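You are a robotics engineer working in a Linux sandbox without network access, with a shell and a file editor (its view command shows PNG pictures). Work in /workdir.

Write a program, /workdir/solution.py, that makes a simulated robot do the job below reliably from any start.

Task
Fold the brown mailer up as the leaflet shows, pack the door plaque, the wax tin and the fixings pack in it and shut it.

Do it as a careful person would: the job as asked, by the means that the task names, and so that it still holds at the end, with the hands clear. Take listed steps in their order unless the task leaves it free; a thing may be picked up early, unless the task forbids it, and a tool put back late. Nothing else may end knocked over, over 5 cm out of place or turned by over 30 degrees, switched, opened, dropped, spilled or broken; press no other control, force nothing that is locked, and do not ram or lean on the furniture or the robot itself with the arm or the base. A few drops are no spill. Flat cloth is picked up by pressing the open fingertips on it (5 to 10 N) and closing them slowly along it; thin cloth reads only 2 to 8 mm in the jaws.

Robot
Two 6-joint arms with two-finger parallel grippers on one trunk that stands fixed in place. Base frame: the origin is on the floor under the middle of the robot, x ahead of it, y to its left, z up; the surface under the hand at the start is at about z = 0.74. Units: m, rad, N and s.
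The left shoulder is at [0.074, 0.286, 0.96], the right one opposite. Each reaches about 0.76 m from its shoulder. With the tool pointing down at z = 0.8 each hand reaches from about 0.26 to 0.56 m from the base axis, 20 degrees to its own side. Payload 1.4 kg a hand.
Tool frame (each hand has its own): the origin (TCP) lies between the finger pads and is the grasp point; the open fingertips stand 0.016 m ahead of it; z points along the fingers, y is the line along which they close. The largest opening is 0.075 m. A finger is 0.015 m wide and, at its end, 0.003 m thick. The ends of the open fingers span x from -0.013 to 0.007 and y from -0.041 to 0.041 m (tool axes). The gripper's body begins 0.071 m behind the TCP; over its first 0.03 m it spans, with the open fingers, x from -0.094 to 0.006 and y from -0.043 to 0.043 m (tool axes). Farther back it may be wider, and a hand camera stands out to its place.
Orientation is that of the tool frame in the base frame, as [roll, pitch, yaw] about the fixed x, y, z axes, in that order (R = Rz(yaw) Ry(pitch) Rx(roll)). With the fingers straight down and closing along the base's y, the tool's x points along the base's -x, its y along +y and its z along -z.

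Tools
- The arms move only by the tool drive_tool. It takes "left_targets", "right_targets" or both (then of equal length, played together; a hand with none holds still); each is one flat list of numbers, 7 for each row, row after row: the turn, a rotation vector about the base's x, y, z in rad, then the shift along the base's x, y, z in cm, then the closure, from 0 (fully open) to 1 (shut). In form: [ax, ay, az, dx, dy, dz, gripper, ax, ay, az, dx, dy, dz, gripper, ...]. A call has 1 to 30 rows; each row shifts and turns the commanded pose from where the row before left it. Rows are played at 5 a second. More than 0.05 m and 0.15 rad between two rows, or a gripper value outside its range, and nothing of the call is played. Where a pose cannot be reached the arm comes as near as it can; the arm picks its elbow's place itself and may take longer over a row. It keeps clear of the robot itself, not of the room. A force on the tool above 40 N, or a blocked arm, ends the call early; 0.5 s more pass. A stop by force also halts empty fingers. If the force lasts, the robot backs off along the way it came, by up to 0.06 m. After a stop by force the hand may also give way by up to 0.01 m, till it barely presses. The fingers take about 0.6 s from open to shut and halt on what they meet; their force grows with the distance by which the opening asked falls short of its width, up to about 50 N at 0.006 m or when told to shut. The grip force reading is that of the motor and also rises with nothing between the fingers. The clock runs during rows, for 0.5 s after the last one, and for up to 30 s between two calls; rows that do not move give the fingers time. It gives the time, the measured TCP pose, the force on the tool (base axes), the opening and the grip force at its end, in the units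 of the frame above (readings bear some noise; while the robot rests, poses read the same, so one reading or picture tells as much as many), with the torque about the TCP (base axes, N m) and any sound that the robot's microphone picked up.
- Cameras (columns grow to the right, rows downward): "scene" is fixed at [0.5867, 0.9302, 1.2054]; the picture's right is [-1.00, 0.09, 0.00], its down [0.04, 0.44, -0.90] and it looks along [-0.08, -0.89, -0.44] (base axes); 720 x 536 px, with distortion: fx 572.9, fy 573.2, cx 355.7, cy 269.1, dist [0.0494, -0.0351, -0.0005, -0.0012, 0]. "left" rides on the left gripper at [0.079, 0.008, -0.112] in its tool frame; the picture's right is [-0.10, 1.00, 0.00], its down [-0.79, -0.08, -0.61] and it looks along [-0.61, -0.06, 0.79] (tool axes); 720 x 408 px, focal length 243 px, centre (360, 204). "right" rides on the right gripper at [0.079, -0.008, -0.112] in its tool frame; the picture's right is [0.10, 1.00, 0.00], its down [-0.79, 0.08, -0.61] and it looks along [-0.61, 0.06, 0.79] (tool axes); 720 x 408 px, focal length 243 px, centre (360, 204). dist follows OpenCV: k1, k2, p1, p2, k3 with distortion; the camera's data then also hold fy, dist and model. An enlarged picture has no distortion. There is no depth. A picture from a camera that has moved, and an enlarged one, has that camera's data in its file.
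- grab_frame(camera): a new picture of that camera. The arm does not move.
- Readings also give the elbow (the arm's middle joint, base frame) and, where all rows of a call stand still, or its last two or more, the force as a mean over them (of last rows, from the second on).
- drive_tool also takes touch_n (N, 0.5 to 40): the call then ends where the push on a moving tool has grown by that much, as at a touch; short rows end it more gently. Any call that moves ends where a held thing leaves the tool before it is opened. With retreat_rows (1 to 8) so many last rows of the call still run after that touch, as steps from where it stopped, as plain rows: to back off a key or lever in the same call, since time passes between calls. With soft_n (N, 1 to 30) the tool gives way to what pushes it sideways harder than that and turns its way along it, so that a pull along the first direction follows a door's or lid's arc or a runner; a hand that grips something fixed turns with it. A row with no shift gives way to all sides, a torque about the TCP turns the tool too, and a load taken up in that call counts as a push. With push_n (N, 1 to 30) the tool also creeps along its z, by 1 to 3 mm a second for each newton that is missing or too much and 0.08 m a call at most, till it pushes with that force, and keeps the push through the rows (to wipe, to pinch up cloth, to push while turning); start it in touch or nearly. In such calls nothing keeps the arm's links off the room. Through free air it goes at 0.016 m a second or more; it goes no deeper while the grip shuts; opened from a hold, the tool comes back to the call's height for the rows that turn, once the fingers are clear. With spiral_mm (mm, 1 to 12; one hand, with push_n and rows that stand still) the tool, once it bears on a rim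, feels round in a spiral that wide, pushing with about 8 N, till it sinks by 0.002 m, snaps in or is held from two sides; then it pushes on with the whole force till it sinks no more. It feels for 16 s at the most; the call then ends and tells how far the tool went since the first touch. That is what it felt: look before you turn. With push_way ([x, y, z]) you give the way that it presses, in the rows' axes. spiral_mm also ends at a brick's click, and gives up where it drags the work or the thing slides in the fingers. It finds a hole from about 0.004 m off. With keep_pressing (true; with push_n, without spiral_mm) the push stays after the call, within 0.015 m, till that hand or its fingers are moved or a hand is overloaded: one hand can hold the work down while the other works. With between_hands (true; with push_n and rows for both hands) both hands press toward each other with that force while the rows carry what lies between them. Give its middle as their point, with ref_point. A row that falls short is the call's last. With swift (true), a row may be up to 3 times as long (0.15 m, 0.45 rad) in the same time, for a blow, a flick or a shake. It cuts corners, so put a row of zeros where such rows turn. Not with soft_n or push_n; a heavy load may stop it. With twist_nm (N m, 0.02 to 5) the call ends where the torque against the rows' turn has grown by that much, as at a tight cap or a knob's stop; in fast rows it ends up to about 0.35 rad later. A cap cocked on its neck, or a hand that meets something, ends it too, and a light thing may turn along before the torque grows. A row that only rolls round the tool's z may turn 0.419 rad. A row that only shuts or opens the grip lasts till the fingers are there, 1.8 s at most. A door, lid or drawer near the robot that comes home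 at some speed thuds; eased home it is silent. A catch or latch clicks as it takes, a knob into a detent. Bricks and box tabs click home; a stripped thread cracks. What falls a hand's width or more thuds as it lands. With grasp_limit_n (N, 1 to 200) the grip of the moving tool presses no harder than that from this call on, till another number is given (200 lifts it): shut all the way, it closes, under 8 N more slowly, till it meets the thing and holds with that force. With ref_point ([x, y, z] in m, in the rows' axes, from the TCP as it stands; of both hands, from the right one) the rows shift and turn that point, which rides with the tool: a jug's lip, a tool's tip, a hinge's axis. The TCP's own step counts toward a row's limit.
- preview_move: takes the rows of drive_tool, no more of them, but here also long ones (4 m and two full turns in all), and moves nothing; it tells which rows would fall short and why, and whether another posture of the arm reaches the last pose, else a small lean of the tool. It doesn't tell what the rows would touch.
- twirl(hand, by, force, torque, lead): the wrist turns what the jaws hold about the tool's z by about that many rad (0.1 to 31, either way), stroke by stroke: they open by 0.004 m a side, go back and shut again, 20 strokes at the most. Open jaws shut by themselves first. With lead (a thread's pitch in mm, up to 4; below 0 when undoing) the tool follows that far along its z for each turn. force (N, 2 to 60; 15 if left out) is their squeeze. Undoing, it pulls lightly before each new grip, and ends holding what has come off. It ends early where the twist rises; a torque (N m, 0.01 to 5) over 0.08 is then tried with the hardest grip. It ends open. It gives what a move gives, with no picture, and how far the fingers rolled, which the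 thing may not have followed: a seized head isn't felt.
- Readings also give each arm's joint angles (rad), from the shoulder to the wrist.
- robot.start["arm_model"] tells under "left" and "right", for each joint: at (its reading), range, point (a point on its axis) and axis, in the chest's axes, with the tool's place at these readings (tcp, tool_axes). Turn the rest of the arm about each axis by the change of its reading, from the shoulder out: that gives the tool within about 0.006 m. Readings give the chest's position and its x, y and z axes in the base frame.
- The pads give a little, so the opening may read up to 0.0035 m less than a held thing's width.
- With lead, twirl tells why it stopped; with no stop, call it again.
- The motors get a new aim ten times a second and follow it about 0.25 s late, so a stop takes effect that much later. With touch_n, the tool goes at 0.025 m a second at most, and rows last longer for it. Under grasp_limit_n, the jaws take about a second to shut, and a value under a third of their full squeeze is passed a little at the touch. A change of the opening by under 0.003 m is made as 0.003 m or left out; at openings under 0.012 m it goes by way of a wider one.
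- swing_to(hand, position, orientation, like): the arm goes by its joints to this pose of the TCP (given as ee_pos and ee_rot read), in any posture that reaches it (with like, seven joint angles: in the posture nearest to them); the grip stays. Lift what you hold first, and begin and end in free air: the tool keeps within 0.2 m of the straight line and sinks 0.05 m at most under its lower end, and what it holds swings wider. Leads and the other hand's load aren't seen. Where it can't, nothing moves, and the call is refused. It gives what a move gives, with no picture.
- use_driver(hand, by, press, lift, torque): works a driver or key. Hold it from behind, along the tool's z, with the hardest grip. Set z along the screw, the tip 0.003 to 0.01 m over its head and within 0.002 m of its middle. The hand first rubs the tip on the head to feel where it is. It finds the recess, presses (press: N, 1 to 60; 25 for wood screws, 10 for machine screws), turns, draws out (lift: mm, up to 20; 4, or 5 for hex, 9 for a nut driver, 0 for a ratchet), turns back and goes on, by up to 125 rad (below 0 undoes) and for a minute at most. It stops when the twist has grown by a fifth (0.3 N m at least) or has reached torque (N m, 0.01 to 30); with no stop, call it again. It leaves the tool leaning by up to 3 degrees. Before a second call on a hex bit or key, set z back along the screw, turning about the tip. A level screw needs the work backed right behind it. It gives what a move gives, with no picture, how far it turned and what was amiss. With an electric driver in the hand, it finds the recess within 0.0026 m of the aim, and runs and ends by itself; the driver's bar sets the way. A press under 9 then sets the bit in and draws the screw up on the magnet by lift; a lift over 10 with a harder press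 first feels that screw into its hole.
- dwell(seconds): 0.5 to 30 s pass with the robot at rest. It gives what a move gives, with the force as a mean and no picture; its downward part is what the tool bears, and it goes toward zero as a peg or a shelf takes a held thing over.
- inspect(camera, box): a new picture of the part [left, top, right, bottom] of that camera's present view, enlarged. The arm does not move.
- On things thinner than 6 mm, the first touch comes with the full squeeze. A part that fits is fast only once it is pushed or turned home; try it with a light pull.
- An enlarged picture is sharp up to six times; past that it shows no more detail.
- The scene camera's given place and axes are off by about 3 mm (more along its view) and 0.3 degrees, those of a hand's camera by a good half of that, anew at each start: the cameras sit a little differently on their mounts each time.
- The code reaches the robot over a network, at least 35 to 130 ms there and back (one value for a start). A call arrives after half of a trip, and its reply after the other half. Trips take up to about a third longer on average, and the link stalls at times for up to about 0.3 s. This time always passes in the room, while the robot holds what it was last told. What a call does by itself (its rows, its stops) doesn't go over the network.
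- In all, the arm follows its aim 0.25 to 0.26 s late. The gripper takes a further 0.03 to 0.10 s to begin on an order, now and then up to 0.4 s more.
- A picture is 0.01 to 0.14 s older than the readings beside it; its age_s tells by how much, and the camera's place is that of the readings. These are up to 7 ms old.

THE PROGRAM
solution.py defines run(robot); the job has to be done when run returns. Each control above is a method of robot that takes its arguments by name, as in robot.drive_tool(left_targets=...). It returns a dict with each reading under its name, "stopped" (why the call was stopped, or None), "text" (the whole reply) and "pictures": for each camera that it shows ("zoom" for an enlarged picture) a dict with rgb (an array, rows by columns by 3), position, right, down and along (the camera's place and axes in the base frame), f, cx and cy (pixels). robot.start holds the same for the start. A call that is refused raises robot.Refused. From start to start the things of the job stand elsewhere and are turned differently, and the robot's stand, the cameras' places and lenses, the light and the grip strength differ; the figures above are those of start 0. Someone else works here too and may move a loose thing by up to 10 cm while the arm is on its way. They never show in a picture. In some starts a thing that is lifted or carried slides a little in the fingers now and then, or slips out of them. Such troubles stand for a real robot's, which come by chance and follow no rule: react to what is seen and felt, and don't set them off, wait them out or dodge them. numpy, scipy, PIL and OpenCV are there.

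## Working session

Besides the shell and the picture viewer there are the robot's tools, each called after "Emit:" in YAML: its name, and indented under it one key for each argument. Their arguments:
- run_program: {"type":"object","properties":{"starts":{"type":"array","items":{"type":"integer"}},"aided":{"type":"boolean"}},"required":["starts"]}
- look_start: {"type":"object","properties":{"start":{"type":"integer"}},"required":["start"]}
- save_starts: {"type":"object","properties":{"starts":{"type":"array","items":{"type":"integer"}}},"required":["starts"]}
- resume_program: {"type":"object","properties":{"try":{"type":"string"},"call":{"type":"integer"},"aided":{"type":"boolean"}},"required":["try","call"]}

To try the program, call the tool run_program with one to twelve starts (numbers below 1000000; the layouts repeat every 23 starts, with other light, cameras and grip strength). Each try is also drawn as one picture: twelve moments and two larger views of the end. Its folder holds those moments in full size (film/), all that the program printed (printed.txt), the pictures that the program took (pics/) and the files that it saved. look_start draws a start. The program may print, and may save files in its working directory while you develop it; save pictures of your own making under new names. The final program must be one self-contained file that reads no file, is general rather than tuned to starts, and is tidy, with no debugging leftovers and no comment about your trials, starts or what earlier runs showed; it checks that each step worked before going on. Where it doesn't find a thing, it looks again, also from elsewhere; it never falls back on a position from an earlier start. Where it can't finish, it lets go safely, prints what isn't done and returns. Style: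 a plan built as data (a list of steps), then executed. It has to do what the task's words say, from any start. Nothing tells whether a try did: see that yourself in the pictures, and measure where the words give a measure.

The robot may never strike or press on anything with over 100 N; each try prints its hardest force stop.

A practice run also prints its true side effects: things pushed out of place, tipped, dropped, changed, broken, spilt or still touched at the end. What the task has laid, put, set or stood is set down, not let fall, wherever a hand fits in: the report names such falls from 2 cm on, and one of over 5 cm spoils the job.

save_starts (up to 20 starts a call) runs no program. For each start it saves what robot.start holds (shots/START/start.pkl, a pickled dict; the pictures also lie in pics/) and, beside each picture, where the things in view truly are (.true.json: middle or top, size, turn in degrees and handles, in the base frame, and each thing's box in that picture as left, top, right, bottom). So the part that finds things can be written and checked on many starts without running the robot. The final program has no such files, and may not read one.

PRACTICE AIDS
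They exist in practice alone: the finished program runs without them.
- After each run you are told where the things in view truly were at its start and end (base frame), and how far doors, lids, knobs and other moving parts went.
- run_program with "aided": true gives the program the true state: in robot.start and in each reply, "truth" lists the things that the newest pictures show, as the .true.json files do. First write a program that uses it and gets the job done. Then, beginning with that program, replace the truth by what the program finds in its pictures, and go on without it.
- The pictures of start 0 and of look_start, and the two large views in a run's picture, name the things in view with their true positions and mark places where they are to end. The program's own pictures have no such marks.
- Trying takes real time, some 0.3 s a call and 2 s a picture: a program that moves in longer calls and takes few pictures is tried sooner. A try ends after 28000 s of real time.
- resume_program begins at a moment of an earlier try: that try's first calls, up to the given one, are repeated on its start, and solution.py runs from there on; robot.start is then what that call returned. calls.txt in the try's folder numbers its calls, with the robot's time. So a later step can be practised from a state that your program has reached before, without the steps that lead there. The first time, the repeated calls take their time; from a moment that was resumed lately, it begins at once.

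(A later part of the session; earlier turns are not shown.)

```bash
cd /workdir && wc -l dev/*.py && cat b.sh
```

```text
    88 dev/aid.py
    66 dev/base.py
    39 dev/cal0.py
   392 dev/core.py
   285 dev/core_old.py
    12 dev/d2.py
    16 dev/d3.py
    69 dev/dbg.py
    30 dev/design.py
    69 dev/dry.py
    15 dev/e1.py
     8 dev/e10.py
    17 dev/e11.py
    21 dev/e2.py
    28 dev/e3.py
    14 dev/e4.py
    17 dev/e5.py
    14 dev/e6.py
    13 dev/e7.py
    35 dev/e8.py
    17 dev/e9.py
    35 dev/geom.py
   171 dev/job.py
    26 dev/kin.py
    15 dev/lib.py
    91 dev/model.py
    89 dev/off.py
    15 dev/off2.py
    84 dev/plan.py
   608 dev/steps.py
    11 dev/t1.py
    10 dev/t2.py
     6 dev/t3.py
    10 dev/t4.py
    20 dev/t5.py
    20 dev/vis0.py
    13 dev/vis1.py
   348 dev/vision.py
    29 dev/vt.py
    14 dev/vt2.py
    16 dev/vt3.py
    14 dev/vt4.py
     2 dev/x.py
  2912 total
#!/bin/bash
cd /workdir; cat dev/core.py dev/model.py dev/vision.py dev/job.py dev/steps.py dev/plan.py dev/aid.py ${1:-dev/x.py} > solution.py; python3 -m py_compile solution.py; python3 -m pyflakes solution.py 2>/dev/null | grep undefined
```

```bash
cd /workdir && cat dev/core.py
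```

```text
import copy
import re
from collections import namedtuple
from contextlib import suppress
from types import SimpleNamespace

import cv2
import numpy as np
from scipy.linalg import block_diag
from scipy.spatial.distance import cdist
from scipy.spatial.transform import Rotation

HANDS = ("left", "right")
TABLE = 0.74
UP = np.array([0.0, 0.0, 1.0])
OPEN = 0.075
TIP = np.array([-0.002, 0.0, 0.016])
STIFFNESS = np.array([80.0, 80.0, 80.0, 10.0, 10.0, 10.0])
FRICTION = np.array([0.0045, 0.007, 0.007, 0.009, 0.012, 0.0105])
FRICTION_PER_NM = np.array([0.001, 0.0013, 0.0013, 0.008, 0.008, 0.008])
FLEX = np.array([0.0, 0.0005, 0.001, 0.007, 0.007, 0.0])
LEVERS = np.array([0.55, 0.55, 0.45, 0.27, 0.21, 0.1])
HAND_BALLS = ([(x, y, -92, 15) for x in (-80, -55, -30, -5) for y in (-28, 0, 28)] +
              [(-42, 0, -h, 30) for h in (125, 155, 190)] + [(x, 0, -139, 8) for x in (5, 25, 45, 65)] + [(90, 0, -139, 18)])
# What the arms keep clear of: the middle, axes and half sizes of the table, the robot's stand and the leaflet's side.
FURNITURE = [(np.array([0.4, 0, TABLE - 0.5]), np.eye(3), np.array([1, 1, 0.515])),
             (np.array([0.0, 0, 0.83]), np.eye(3), np.array([0.172, 0.425, 0.043])),
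             (np.array([0.9, 0.3, 0.9]), np.eye(3), np.array([0.2, 0.4, 0.3]))]


class Trouble(Exception):
    """A step could not be done."""


def turn(vector):
    angle = np.sqrt(vector[0] ** 2 + vector[1] ** 2 + vector[2] ** 2)
    if angle < 1e-12:
        return np.eye(3)
    x, y, z = vector[0] / angle, vector[1] / angle, vector[2] / angle
    k = np.array([[0, -z, y], [z, 0, -x], [-y, x, 0]])
    return np.eye(3) + np.sin(angle) * k + (1 - np.cos(angle)) * k @ k


def turn_of(matrix):
    return Rotation.from_matrix(matrix).as_rotvec()


def unit(vector):
    vector = np.asarray(vector, float)
    return vector / np.linalg.norm(vector)


def cross(a, b):
    return np.stack([a[..., 1] * b[..., 2] - a[..., 2] * b[..., 1],
                     a[..., 2] * b[..., 0] - a[..., 0] * b[..., 2],
                     a[..., 0] * b[..., 1] - a[..., 1] * b[..., 0]], -1)


def frame(z, x):
    """Tool axes with the fingers along z and the camera's side toward x."""
    z = unit(z)
    x = unit(np.asarray(x, float) - z * (z @ x))
    return np.column_stack([x, cross(z, x), z])


def grip_for(gap):
    return float(np.clip(1 - gap / OPEN, 0, 1))


def camera_of(picture):
    axes = np.column_stack([picture["right"], picture["down"], picture["along"]])
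    return np.array(picture["position"], float), Rotation.from_matrix(axes).as_matrix()


class Arm:
    """One arm: its kinematics as read, the correction to where it truly is, and its command."""

    PRIOR = np.array([.01, .015, .015, .08, .06, .06] + [.01] * 3 + [.008] * 3 + [.0018] * 3 + [.003] * 3)

    def __init__(self, hand, start):
        self.hand = hand
        model, used = start["arm_model"][hand], [0, 1, 3, 4, 5, 6]
        chest, axes = np.array(start["chest position"]), np.array(start["chest axes"], float).T
        self.q0 = np.array(model["at"])[used]
        self.low, self.high = np.array(model["range"])[used].T
        self.points = np.array(model["point"])[used] @ axes.T + chest
        self.axes = np.array([unit(axes @ a) for a in np.array(model["axis"])[used]])
        self.skews = cross(np.eye(3), self.axes[:, None])
        self.p0 = axes @ model["tcp"] + chest
        self.r0 = Rotation.from_matrix(axes @ np.array(model["tool_axes"]).T).as_matrix()
        self.error = np.zeros(18)
        self.read(start)
        self.command = (self.read_p, self.read_r)
        self.aim, self.lean, self.force = self.q.copy(), np.zeros(6), np.zeros(6)
        self.trim = np.zeros(6)
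        self.grip, self.busy, self.load = 0.0, None, []
        place, axes = camera_of(start["pictures"][hand])
        self.mount = (self.read_r.T @ (place - self.read_p), self.read_r.T @ axes)

    def read(self, reply):
        self.read_p = np.array(reply[self.hand + "_ee_pos"])
        self.read_r = Rotation.from_euler("xyz", reply[self.hand + "_ee_rot"]).as_matrix()
        self.q = np.array(reply[self.hand + "_joint angles"])[[0, 1, 3, 4, 5, 6]]
        self.gap = reply[self.hand + "_finger_gap"]
        self.felt = np.array(reply[self.hand + "_force"])

    def chain(self, q):
        """TCP, tool axes, and each joint's point and axis, as the motors tell them; q may be a stack."""
        angle = (q - self.q0)[..., None, None]
        turns = np.eye(3) + np.sin(angle) * self.skews + (1 - np.cos(angle)) * (self.skews @ self.skews)
        r, t = np.eye(3), np.zeros(3)
        points, axes = np.zeros((2, *q.shape, 3))
        for i in range(6):
            axes[..., i, :], points[..., i, :] = r @ self.axes[i], r @ self.points[i] + t
            r = r @ turns[..., i, :, :]
            t = points[..., i, :] - r @ self.points[i]
        return r @ self.p0 + t, r @ self.r0, points, axes

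    def balls(self, q, gap):
        """Centres and radii of balls that wrap the hand and the arm, for a stack of joint readings."""
        p, r, points, axes = self.chain(q + self.error[:6])
        hand = np.array([(x, side * (gap * 500 + min(h / 6, 12)), -h, min(3 + h / 5, 9)) for side in (-1, 1)
                         for h in (3, 12, 25, 40, 55, 70) for x in np.linspace(0, 1 - h * 0.85 - (h > 60) * 22, 1 + h // 14)] + HAND_BALLS + self.load) / 1000
        wrist = p + r @ (TIP + [-0.042, 0, -0.183])
        back = cross(axes[:, 4], axes[:, 3])
        knuckle = wrist + back * np.sign((back * (points[:, 3] - wrist)).sum(1))[:, None] * 0.07
        links = [(wrist + axes[:, 4] * 0.066, knuckle, 3), (knuckle, points[:, 2] + UP * 0.03, 7), (points[:, 2], points[:, 1], 5)]
        centres = [p[:, None] + (hand[:, :3] + TIP) @ r.transpose(0, 2, 1)]
        centres += [np.linspace(a, b, count, axis=1) for a, b, count in links]
        return np.hstack(centres) + self.error[6:9], np.r_[hand[:, 3], np.full(15, 0.037)]

    def weight(self, q):
        """The torque that the arm's own weight puts on each joint."""
        p, r, points, axes = self.chain(q)
        centres = np.array([points[1], (points[1] + points[2]) / 2, (points[2] + points[3]) / 2,
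                            points[4], points[4], p + r @ [-0.04, 0, -0.12]])
        masses = np.array([0, 1.2, 1.0, 0.45, 0, 1.0])
        levers = np.cumsum((masses[:, None] * centres)[::-1], 0)[::-1]
        levers -= np.cumsum(masses[::-1])[::-1, None] * points
        return (cross(levers, -9.8 * UP) * axes).sum(1)

    def pose(self, q=None, error=None, sag=None):
        """Where the fingertips truly are and how they lie, with the joints' points and axes."""
        q = self.q if q is None else q
        error = self.error if error is None else error
        sag = FLEX * self.weight(q) if sag is None else sag
        p, r, points, axes = self.chain(q + error[:6] + sag)
        tilt, foot = turn(error[9:12]), self.points[0]
        tip = foot + error[6:9] + tilt @ (p + r @ TIP - foot)
        return tip, tilt @ r, foot + error[6:9] + (points - foot) @ tilt.T, axes @ tilt.T

    def camera(self, q=None, error=None, sag=None):
        error = self.error if error is None else error
        tip, r = self.pose(q, error, sag)[:2]
        return tip + r @ (self.mount[0] + error[12:15] - TIP), r @ turn(error[15:18]) @ self.mount[1]

    def solve(self, tip, r, q, rounds=25):
        """Joint readings that put the fingertips at this pose, and by how much they miss it."""
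        scale = np.array([1, 1, 1, 0.1, 0.1, 0.1])
        low, high = self.low + 0.04, self.high - 0.04
        q = np.clip(q, low, high)
        for _ in range(rounds):
            at, axes_now, points, axes = self.pose(q)
            miss = np.r_[tip - at, turn_of(r @ axes_now.T)] * scale
            if miss @ miss < 1e-8:
                break
            jac = np.vstack([cross(axes, at - points).T, axes.T]) * scale[:, None]
            pull = jac.T @ miss
            jac[:, ((q <= low) & (pull < 0)) | ((q >= high) & (pull > 0))] = 0
            step = np.linalg.solve(jac.T @ jac + 2e-5 * np.eye(6), jac.T @ miss)
            q = np.clip(q + step * min(1, 0.4 / (np.abs(step).max() + 1e-9)), low, high)
            if np.abs(step).max() < 2e-4:
                break
        return q, float(np.linalg.norm(miss))

    def reach(self, tip, r):
        """Like solve, but from the arm's usual posture, whatever it is in now."""
        way = tip - self.points[0]
        swing = np.arctan2(way[1], way[0]) * self.axes[0][2]
        best = None
        for roll in (0.0, 1.5, -1.5):
            found = self.solve(tip, r, np.array([swing, 0.5, 1.6, 0.7, 1.57, roll]), 40)
            best = found if best is None or found[1] < best[1] else best
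            if best[1] < 1e-3:
                break
        return best

    def band(self, q, push=0.0):
        return FRICTION + FRICTION_PER_NM * np.abs(push - self.weight(q))

    def order(self, q, force):
        """The pose to command so that the joints come to q against their friction and push with force."""
        moved = q - self.aim
        self.lean = np.clip(self.lean + moved / 0.003, -1, 1)
        self.aim, self.force = q, force
        tip, _, points, axes = self.pose(q)
        push = cross(axes, tip - points) @ force[:3] + axes @ force[3:]
        aim = q + self.lean * self.band(q, push) + push / STIFFNESS + self.trim
        self.sent = np.clip(aim, self.low + 0.005, self.high - 0.005)
        return self.chain(self.sent)[:2]

    def rest(self):
        """Take the place where the arm has stopped as its aim."""
        self.aim, self.force, self.lean, self.trim = self.q.copy(), np.zeros(6), np.zeros(6), np.zeros(6)
        self.grip = 1.0 if self.grip == 1 else grip_for(self.gap)

    def at_ease(self, tip, r):
        """Joint readings for this pose if it lies well within reach, else None."""
        q, miss = self.reach(tip, r)
        return q if miss < 0.001 and np.minimum(q - self.low, self.high - q).min() > 0.12 and 0.55 < q[2] < 2.45 else None


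class Way:
    """A waypoint of the fingertips; what is left out stays as it was."""

    def __init__(self, tip=None, axes=None, grip=None, force=None, step=0.012):
        self.tip, self.axes, self.grip, self.force, self.step = tip, axes, grip, force, step


class Body:
    """Both arms, moved along paths of their fingertips."""

    def __init__(self, robot):
        self.robot = robot
        self.arms = {hand: Arm(hand, robot.start) for hand in HANDS}
        self.obstacles, self.heard, self.random = [], "", np.random.default_rng(0)

    def take(self, reply):
        for arm in self.arms.values():
            arm.read(reply)
        self.reply = reply
        self.heard += str(reply.get("heard", ""))

    def wait(self, seconds):
        self.take(self.robot.dwell(seconds=seconds))

    def play(self, tracks, **options):
        """Drive the hands through their lists of (joints, grip, force), side by side."""
        arms, orders = [self.arms[hand] for hand in tracks], []
        for i in range(max(len(track) for track in tracks.values())):
            steps = [track[min(i, len(track) - 1)] for track in tracks.values()]
            orders.append([(*arm.order(q, force), float(grip)) for arm, (q, grip, force) in zip(arms, steps)])
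        for _ in range(len(orders) + 6):
            rows, begun, last = [], [], [arm.command for arm in arms]
            for k, order in enumerate(orders):
                moves = np.array([np.r_[turn_of(r @ was[1].T), (p - was[0]) * 100] for (p, r, _), was in zip(order, last)])
                parts = int(max(np.linalg.norm(moves[:, :3], axis=1).max() / 0.148, np.linalg.norm(moves[:, 3:], axis=1).max() / 4.9)) + 1
                if rows and len(rows) + parts > 30:
                    break
                rows, begun, last = rows + [np.c_[moves / parts, [grip for _, _, grip in order]]] * parts, begun + [k] * parts, order
            targets = {hand + "_targets": np.array(rows)[:, i].ravel().tolist() for i, hand in enumerate(tracks)}
            self.take(self.robot.drive_tool(**targets, **options))
            stop, done = self.reply["stopped"], begun[-1] + 1
            for arm, (p, r, arm.grip) in zip(arms, last):
                arm.command = (arm.read_p, arm.read_r) if stop else (p, r)
            if stop and "left the tool" in stop and not any(arm.load for arm in arms):
                done = begun[int(re.search(r"\d+", stop).group()) - 1]
            elif stop or "out of reach" in self.reply["text"]:
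                for arm in arms:
                    arm.rest()
                raise Trouble(stop or "a pose was out of reach")
            orders = orders[done:]
            if not orders:
                record(self, tracks)
                return
        raise Trouble("the move keeps being stopped")

    def trace(self, hand, ways, counts=None):
        """Joint targets along straight lines between waypoints."""
        arm = self.arms[hand]
        q, grip, force = arm.aim, arm.grip, arm.force
        tip, r = arm.pose(q)[:2]
        legs = []
        for k, way in enumerate(ways):
            to_tip = tip if way.tip is None else np.asarray(way.tip, float)
            to_r = r if way.axes is None else way.axes
            to_grip = grip if way.grip is None else way.grip
            to_force = force if way.force is None else np.r_[way.force, 0, 0, 0][:6]
            spin = turn_of(to_r @ r.T)
            count = max(1, int(np.ceil(max(np.linalg.norm(to_tip - tip) / way.step, abs(to_grip - grip) / 0.34,
                                           np.linalg.norm(spin) / min(0.12, 9 * way.step)) - 1e-3)))
            count = max(count, counts[k]) if counts else count
            leg = []
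            for t in np.arange(1, count + 1) / count:
                q, miss = arm.solve(tip + (to_tip - tip) * t, turn(spin * t) @ r, q)
                self.worst = max(getattr(self, "worst", 0), miss)
                leg.append((q, grip + (to_grip - grip) * t, force + (to_force - force) * t))
            legs.append(leg)
            tip, r, grip, force = to_tip, to_r, to_grip, to_force
        return legs

    def move(self, squeeze=None, **paths):
        """Move one hand or both along waypoints; both reach their k-th waypoint together."""
        counts = None
        if len(paths) > 1:
            longest = max(len(ways) for ways in paths.values())
            paths = {hand: list(ways) + [Way()] * (longest - len(ways)) for hand, ways in paths.items()}
            counts = np.max([[len(leg) for leg in self.trace(*item)] for item in paths.items()], 0).tolist()
        self.play({hand: sum(self.trace(hand, ways, counts), []) for hand, ways in paths.items()},
                  **({"grasp_limit_n": squeeze} if squeeze else {}))

    def clearance(self, hand, q, gap):
        """How near the arm comes to the other arm and to each block, for a stack of joint readings."""
        centres, radii = self.arms[hand].balls(q, gap)
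        other = self.arms[HANDS[hand == "left"]]
        places, sizes = other.balls(other.aim[None], other.gap)
        near = [((cdist(centres.reshape(-1, 3), places[0]) - sizes).min(1).reshape(len(q), -1) - radii).min(1)]
        for middle, axes, half in FURNITURE + self.obstacles:
            out = np.abs((centres[:, :-2] - middle) @ axes) - half
            near.append((np.linalg.norm(np.maximum(out, 0), axis=2) + np.minimum(out.max(2), 0) - radii[:-2]).min(1))
        return np.column_stack(near)

    def route(self, hand, goal, gap):
        """Joint targets through free air to goal, found by growing a tree from either end."""
        arm, random = self.arms[hand], self.random
        ends = np.array([arm.aim, goal])
        low, high = arm.low + 0.15, arm.high - 0.15
        low[2], high[2] = 0.9, 2.3
        room = self.clearance(hand, ends, gap) - 0.004

        def line(a, b):
            return np.linspace(a, b, int(np.abs(b - a) @ LEVERS / 0.015) + 2)[1:]

        def free(q, margin):
            need = np.minimum(margin, (room + 0.08 * (np.abs(q[:, None] - ends) @ LEVERS)[..., None]).min(1))
            return np.cumprod((self.clearance(hand, q, gap) >= need).all(1)).sum()

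        def grow(tree, toward, margin):
            path = min(tree, key=lambda path: np.abs(path[-1] - toward) @ LEVERS)
            steps = line(path[-1], toward)
            count = free(steps, margin)
            if count:
                tree.append(path + [steps[count - 1]])
            return count == len(steps)

        trees = [[ends[0]]], [[ends[1]]]
        for attempt in range(900):
            margin, side = np.interp(attempt, [150, 700], [0.025, 0.008]), attempt % 2
            if attempt:
                centre = ends[side] + (ends[1 - side] - ends[side]) * random.uniform() ** 2
                stray = random.normal(size=6) * [1, 1.3, 1.3, 1.5, 1, 1.2] * random.uniform(0.1, 0.55)
                grow(trees[side], np.clip(centre + stray, low, high), margin)
            if grow(trees[1 - side], trees[side][-1][-1], margin):
                break
        else:
            raise Trouble(f"the {hand} hand finds no free way")
        corners = trees[0][-1] + trees[1][-1][-2::-1]
        path = np.vstack([corners[0]] + [line(a, b) for a, b in zip(corners, corners[1:])])
        for _ in range(80 if attempt else 0):
            i, k = np.sort(random.choice(len(path), 2, replace=False))
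            cut = line(path[i], path[k])
            if len(cut) < k - i and free(cut, margin) == len(cut):
                path = np.vstack([path[:i + 1], cut, path[k + 1:]])
        pace = np.clip(self.clearance(hand, path, gap)[1:].min(1), 0.012, 0.04)
        balls = arm.balls(path, gap)[0]
        rows = np.r_[0, np.cumsum(np.linalg.norm(np.diff(balls, axis=0), axis=2).max(1) / pace + 1e-6)]
        times = np.linspace(0, rows[-1], int(rows[-1]) + 2)[1:]
        return np.column_stack([np.interp(times, rows, joint) for joint in path.T])

    def fly(self, hand, goal, grip=1):
        arm = self.arms[hand]
        path = self.route(hand, goal, arm.gap if arm.load else OPEN * (1 - min(grip, arm.grip)))
        self.play({hand: [(q, grip, np.zeros(6)) for q in path]})
        self.sync(hand)

    def sync(self, hand):
        """Rows only add to the command, so it is set outright now and then."""
        arm = self.arms[hand]
        arm.command = arm.order(arm.aim, arm.force)
        self.take(self.robot.swing_to(hand=hand, position=arm.command[0].tolist(), like=np.insert(arm.sent, 2, 0).tolist(),
                                      orientation=Rotation.from_matrix(arm.command[1]).as_euler("xyz").tolist()))
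        record(self, {hand: []})

    def settle(self, *hands, within=0.001):
        """Nudge the joints that friction has left short of their aim."""
        self.take(self.robot.dwell(seconds=0.5))
        for _ in range(3):
            tracks = {}
            for hand in hands:
                arm = self.arms[hand]
                if np.linalg.norm(arm.pose()[0] - arm.pose(arm.aim)[0]) > within:
                    short = arm.aim - arm.q
                    far = np.abs(short) > np.array([0.0015, 0.0015, 0.0015, 0.003, 0.003, 0.006])
                    same = np.sign(short) == np.sign(arm.lean)
                    arm.trim = np.clip(arm.trim + np.where(far & same, short, 0), -0.03, 0.03)
                    arm.lean = np.where(far, np.sign(short), arm.lean)
                    tracks[hand] = [(arm.aim, arm.grip, arm.force)] * 2
            if not tracks:
                break
            self.play(tracks)
        for hand in hands:
            self.arms[hand].trim = np.zeros(6)
```

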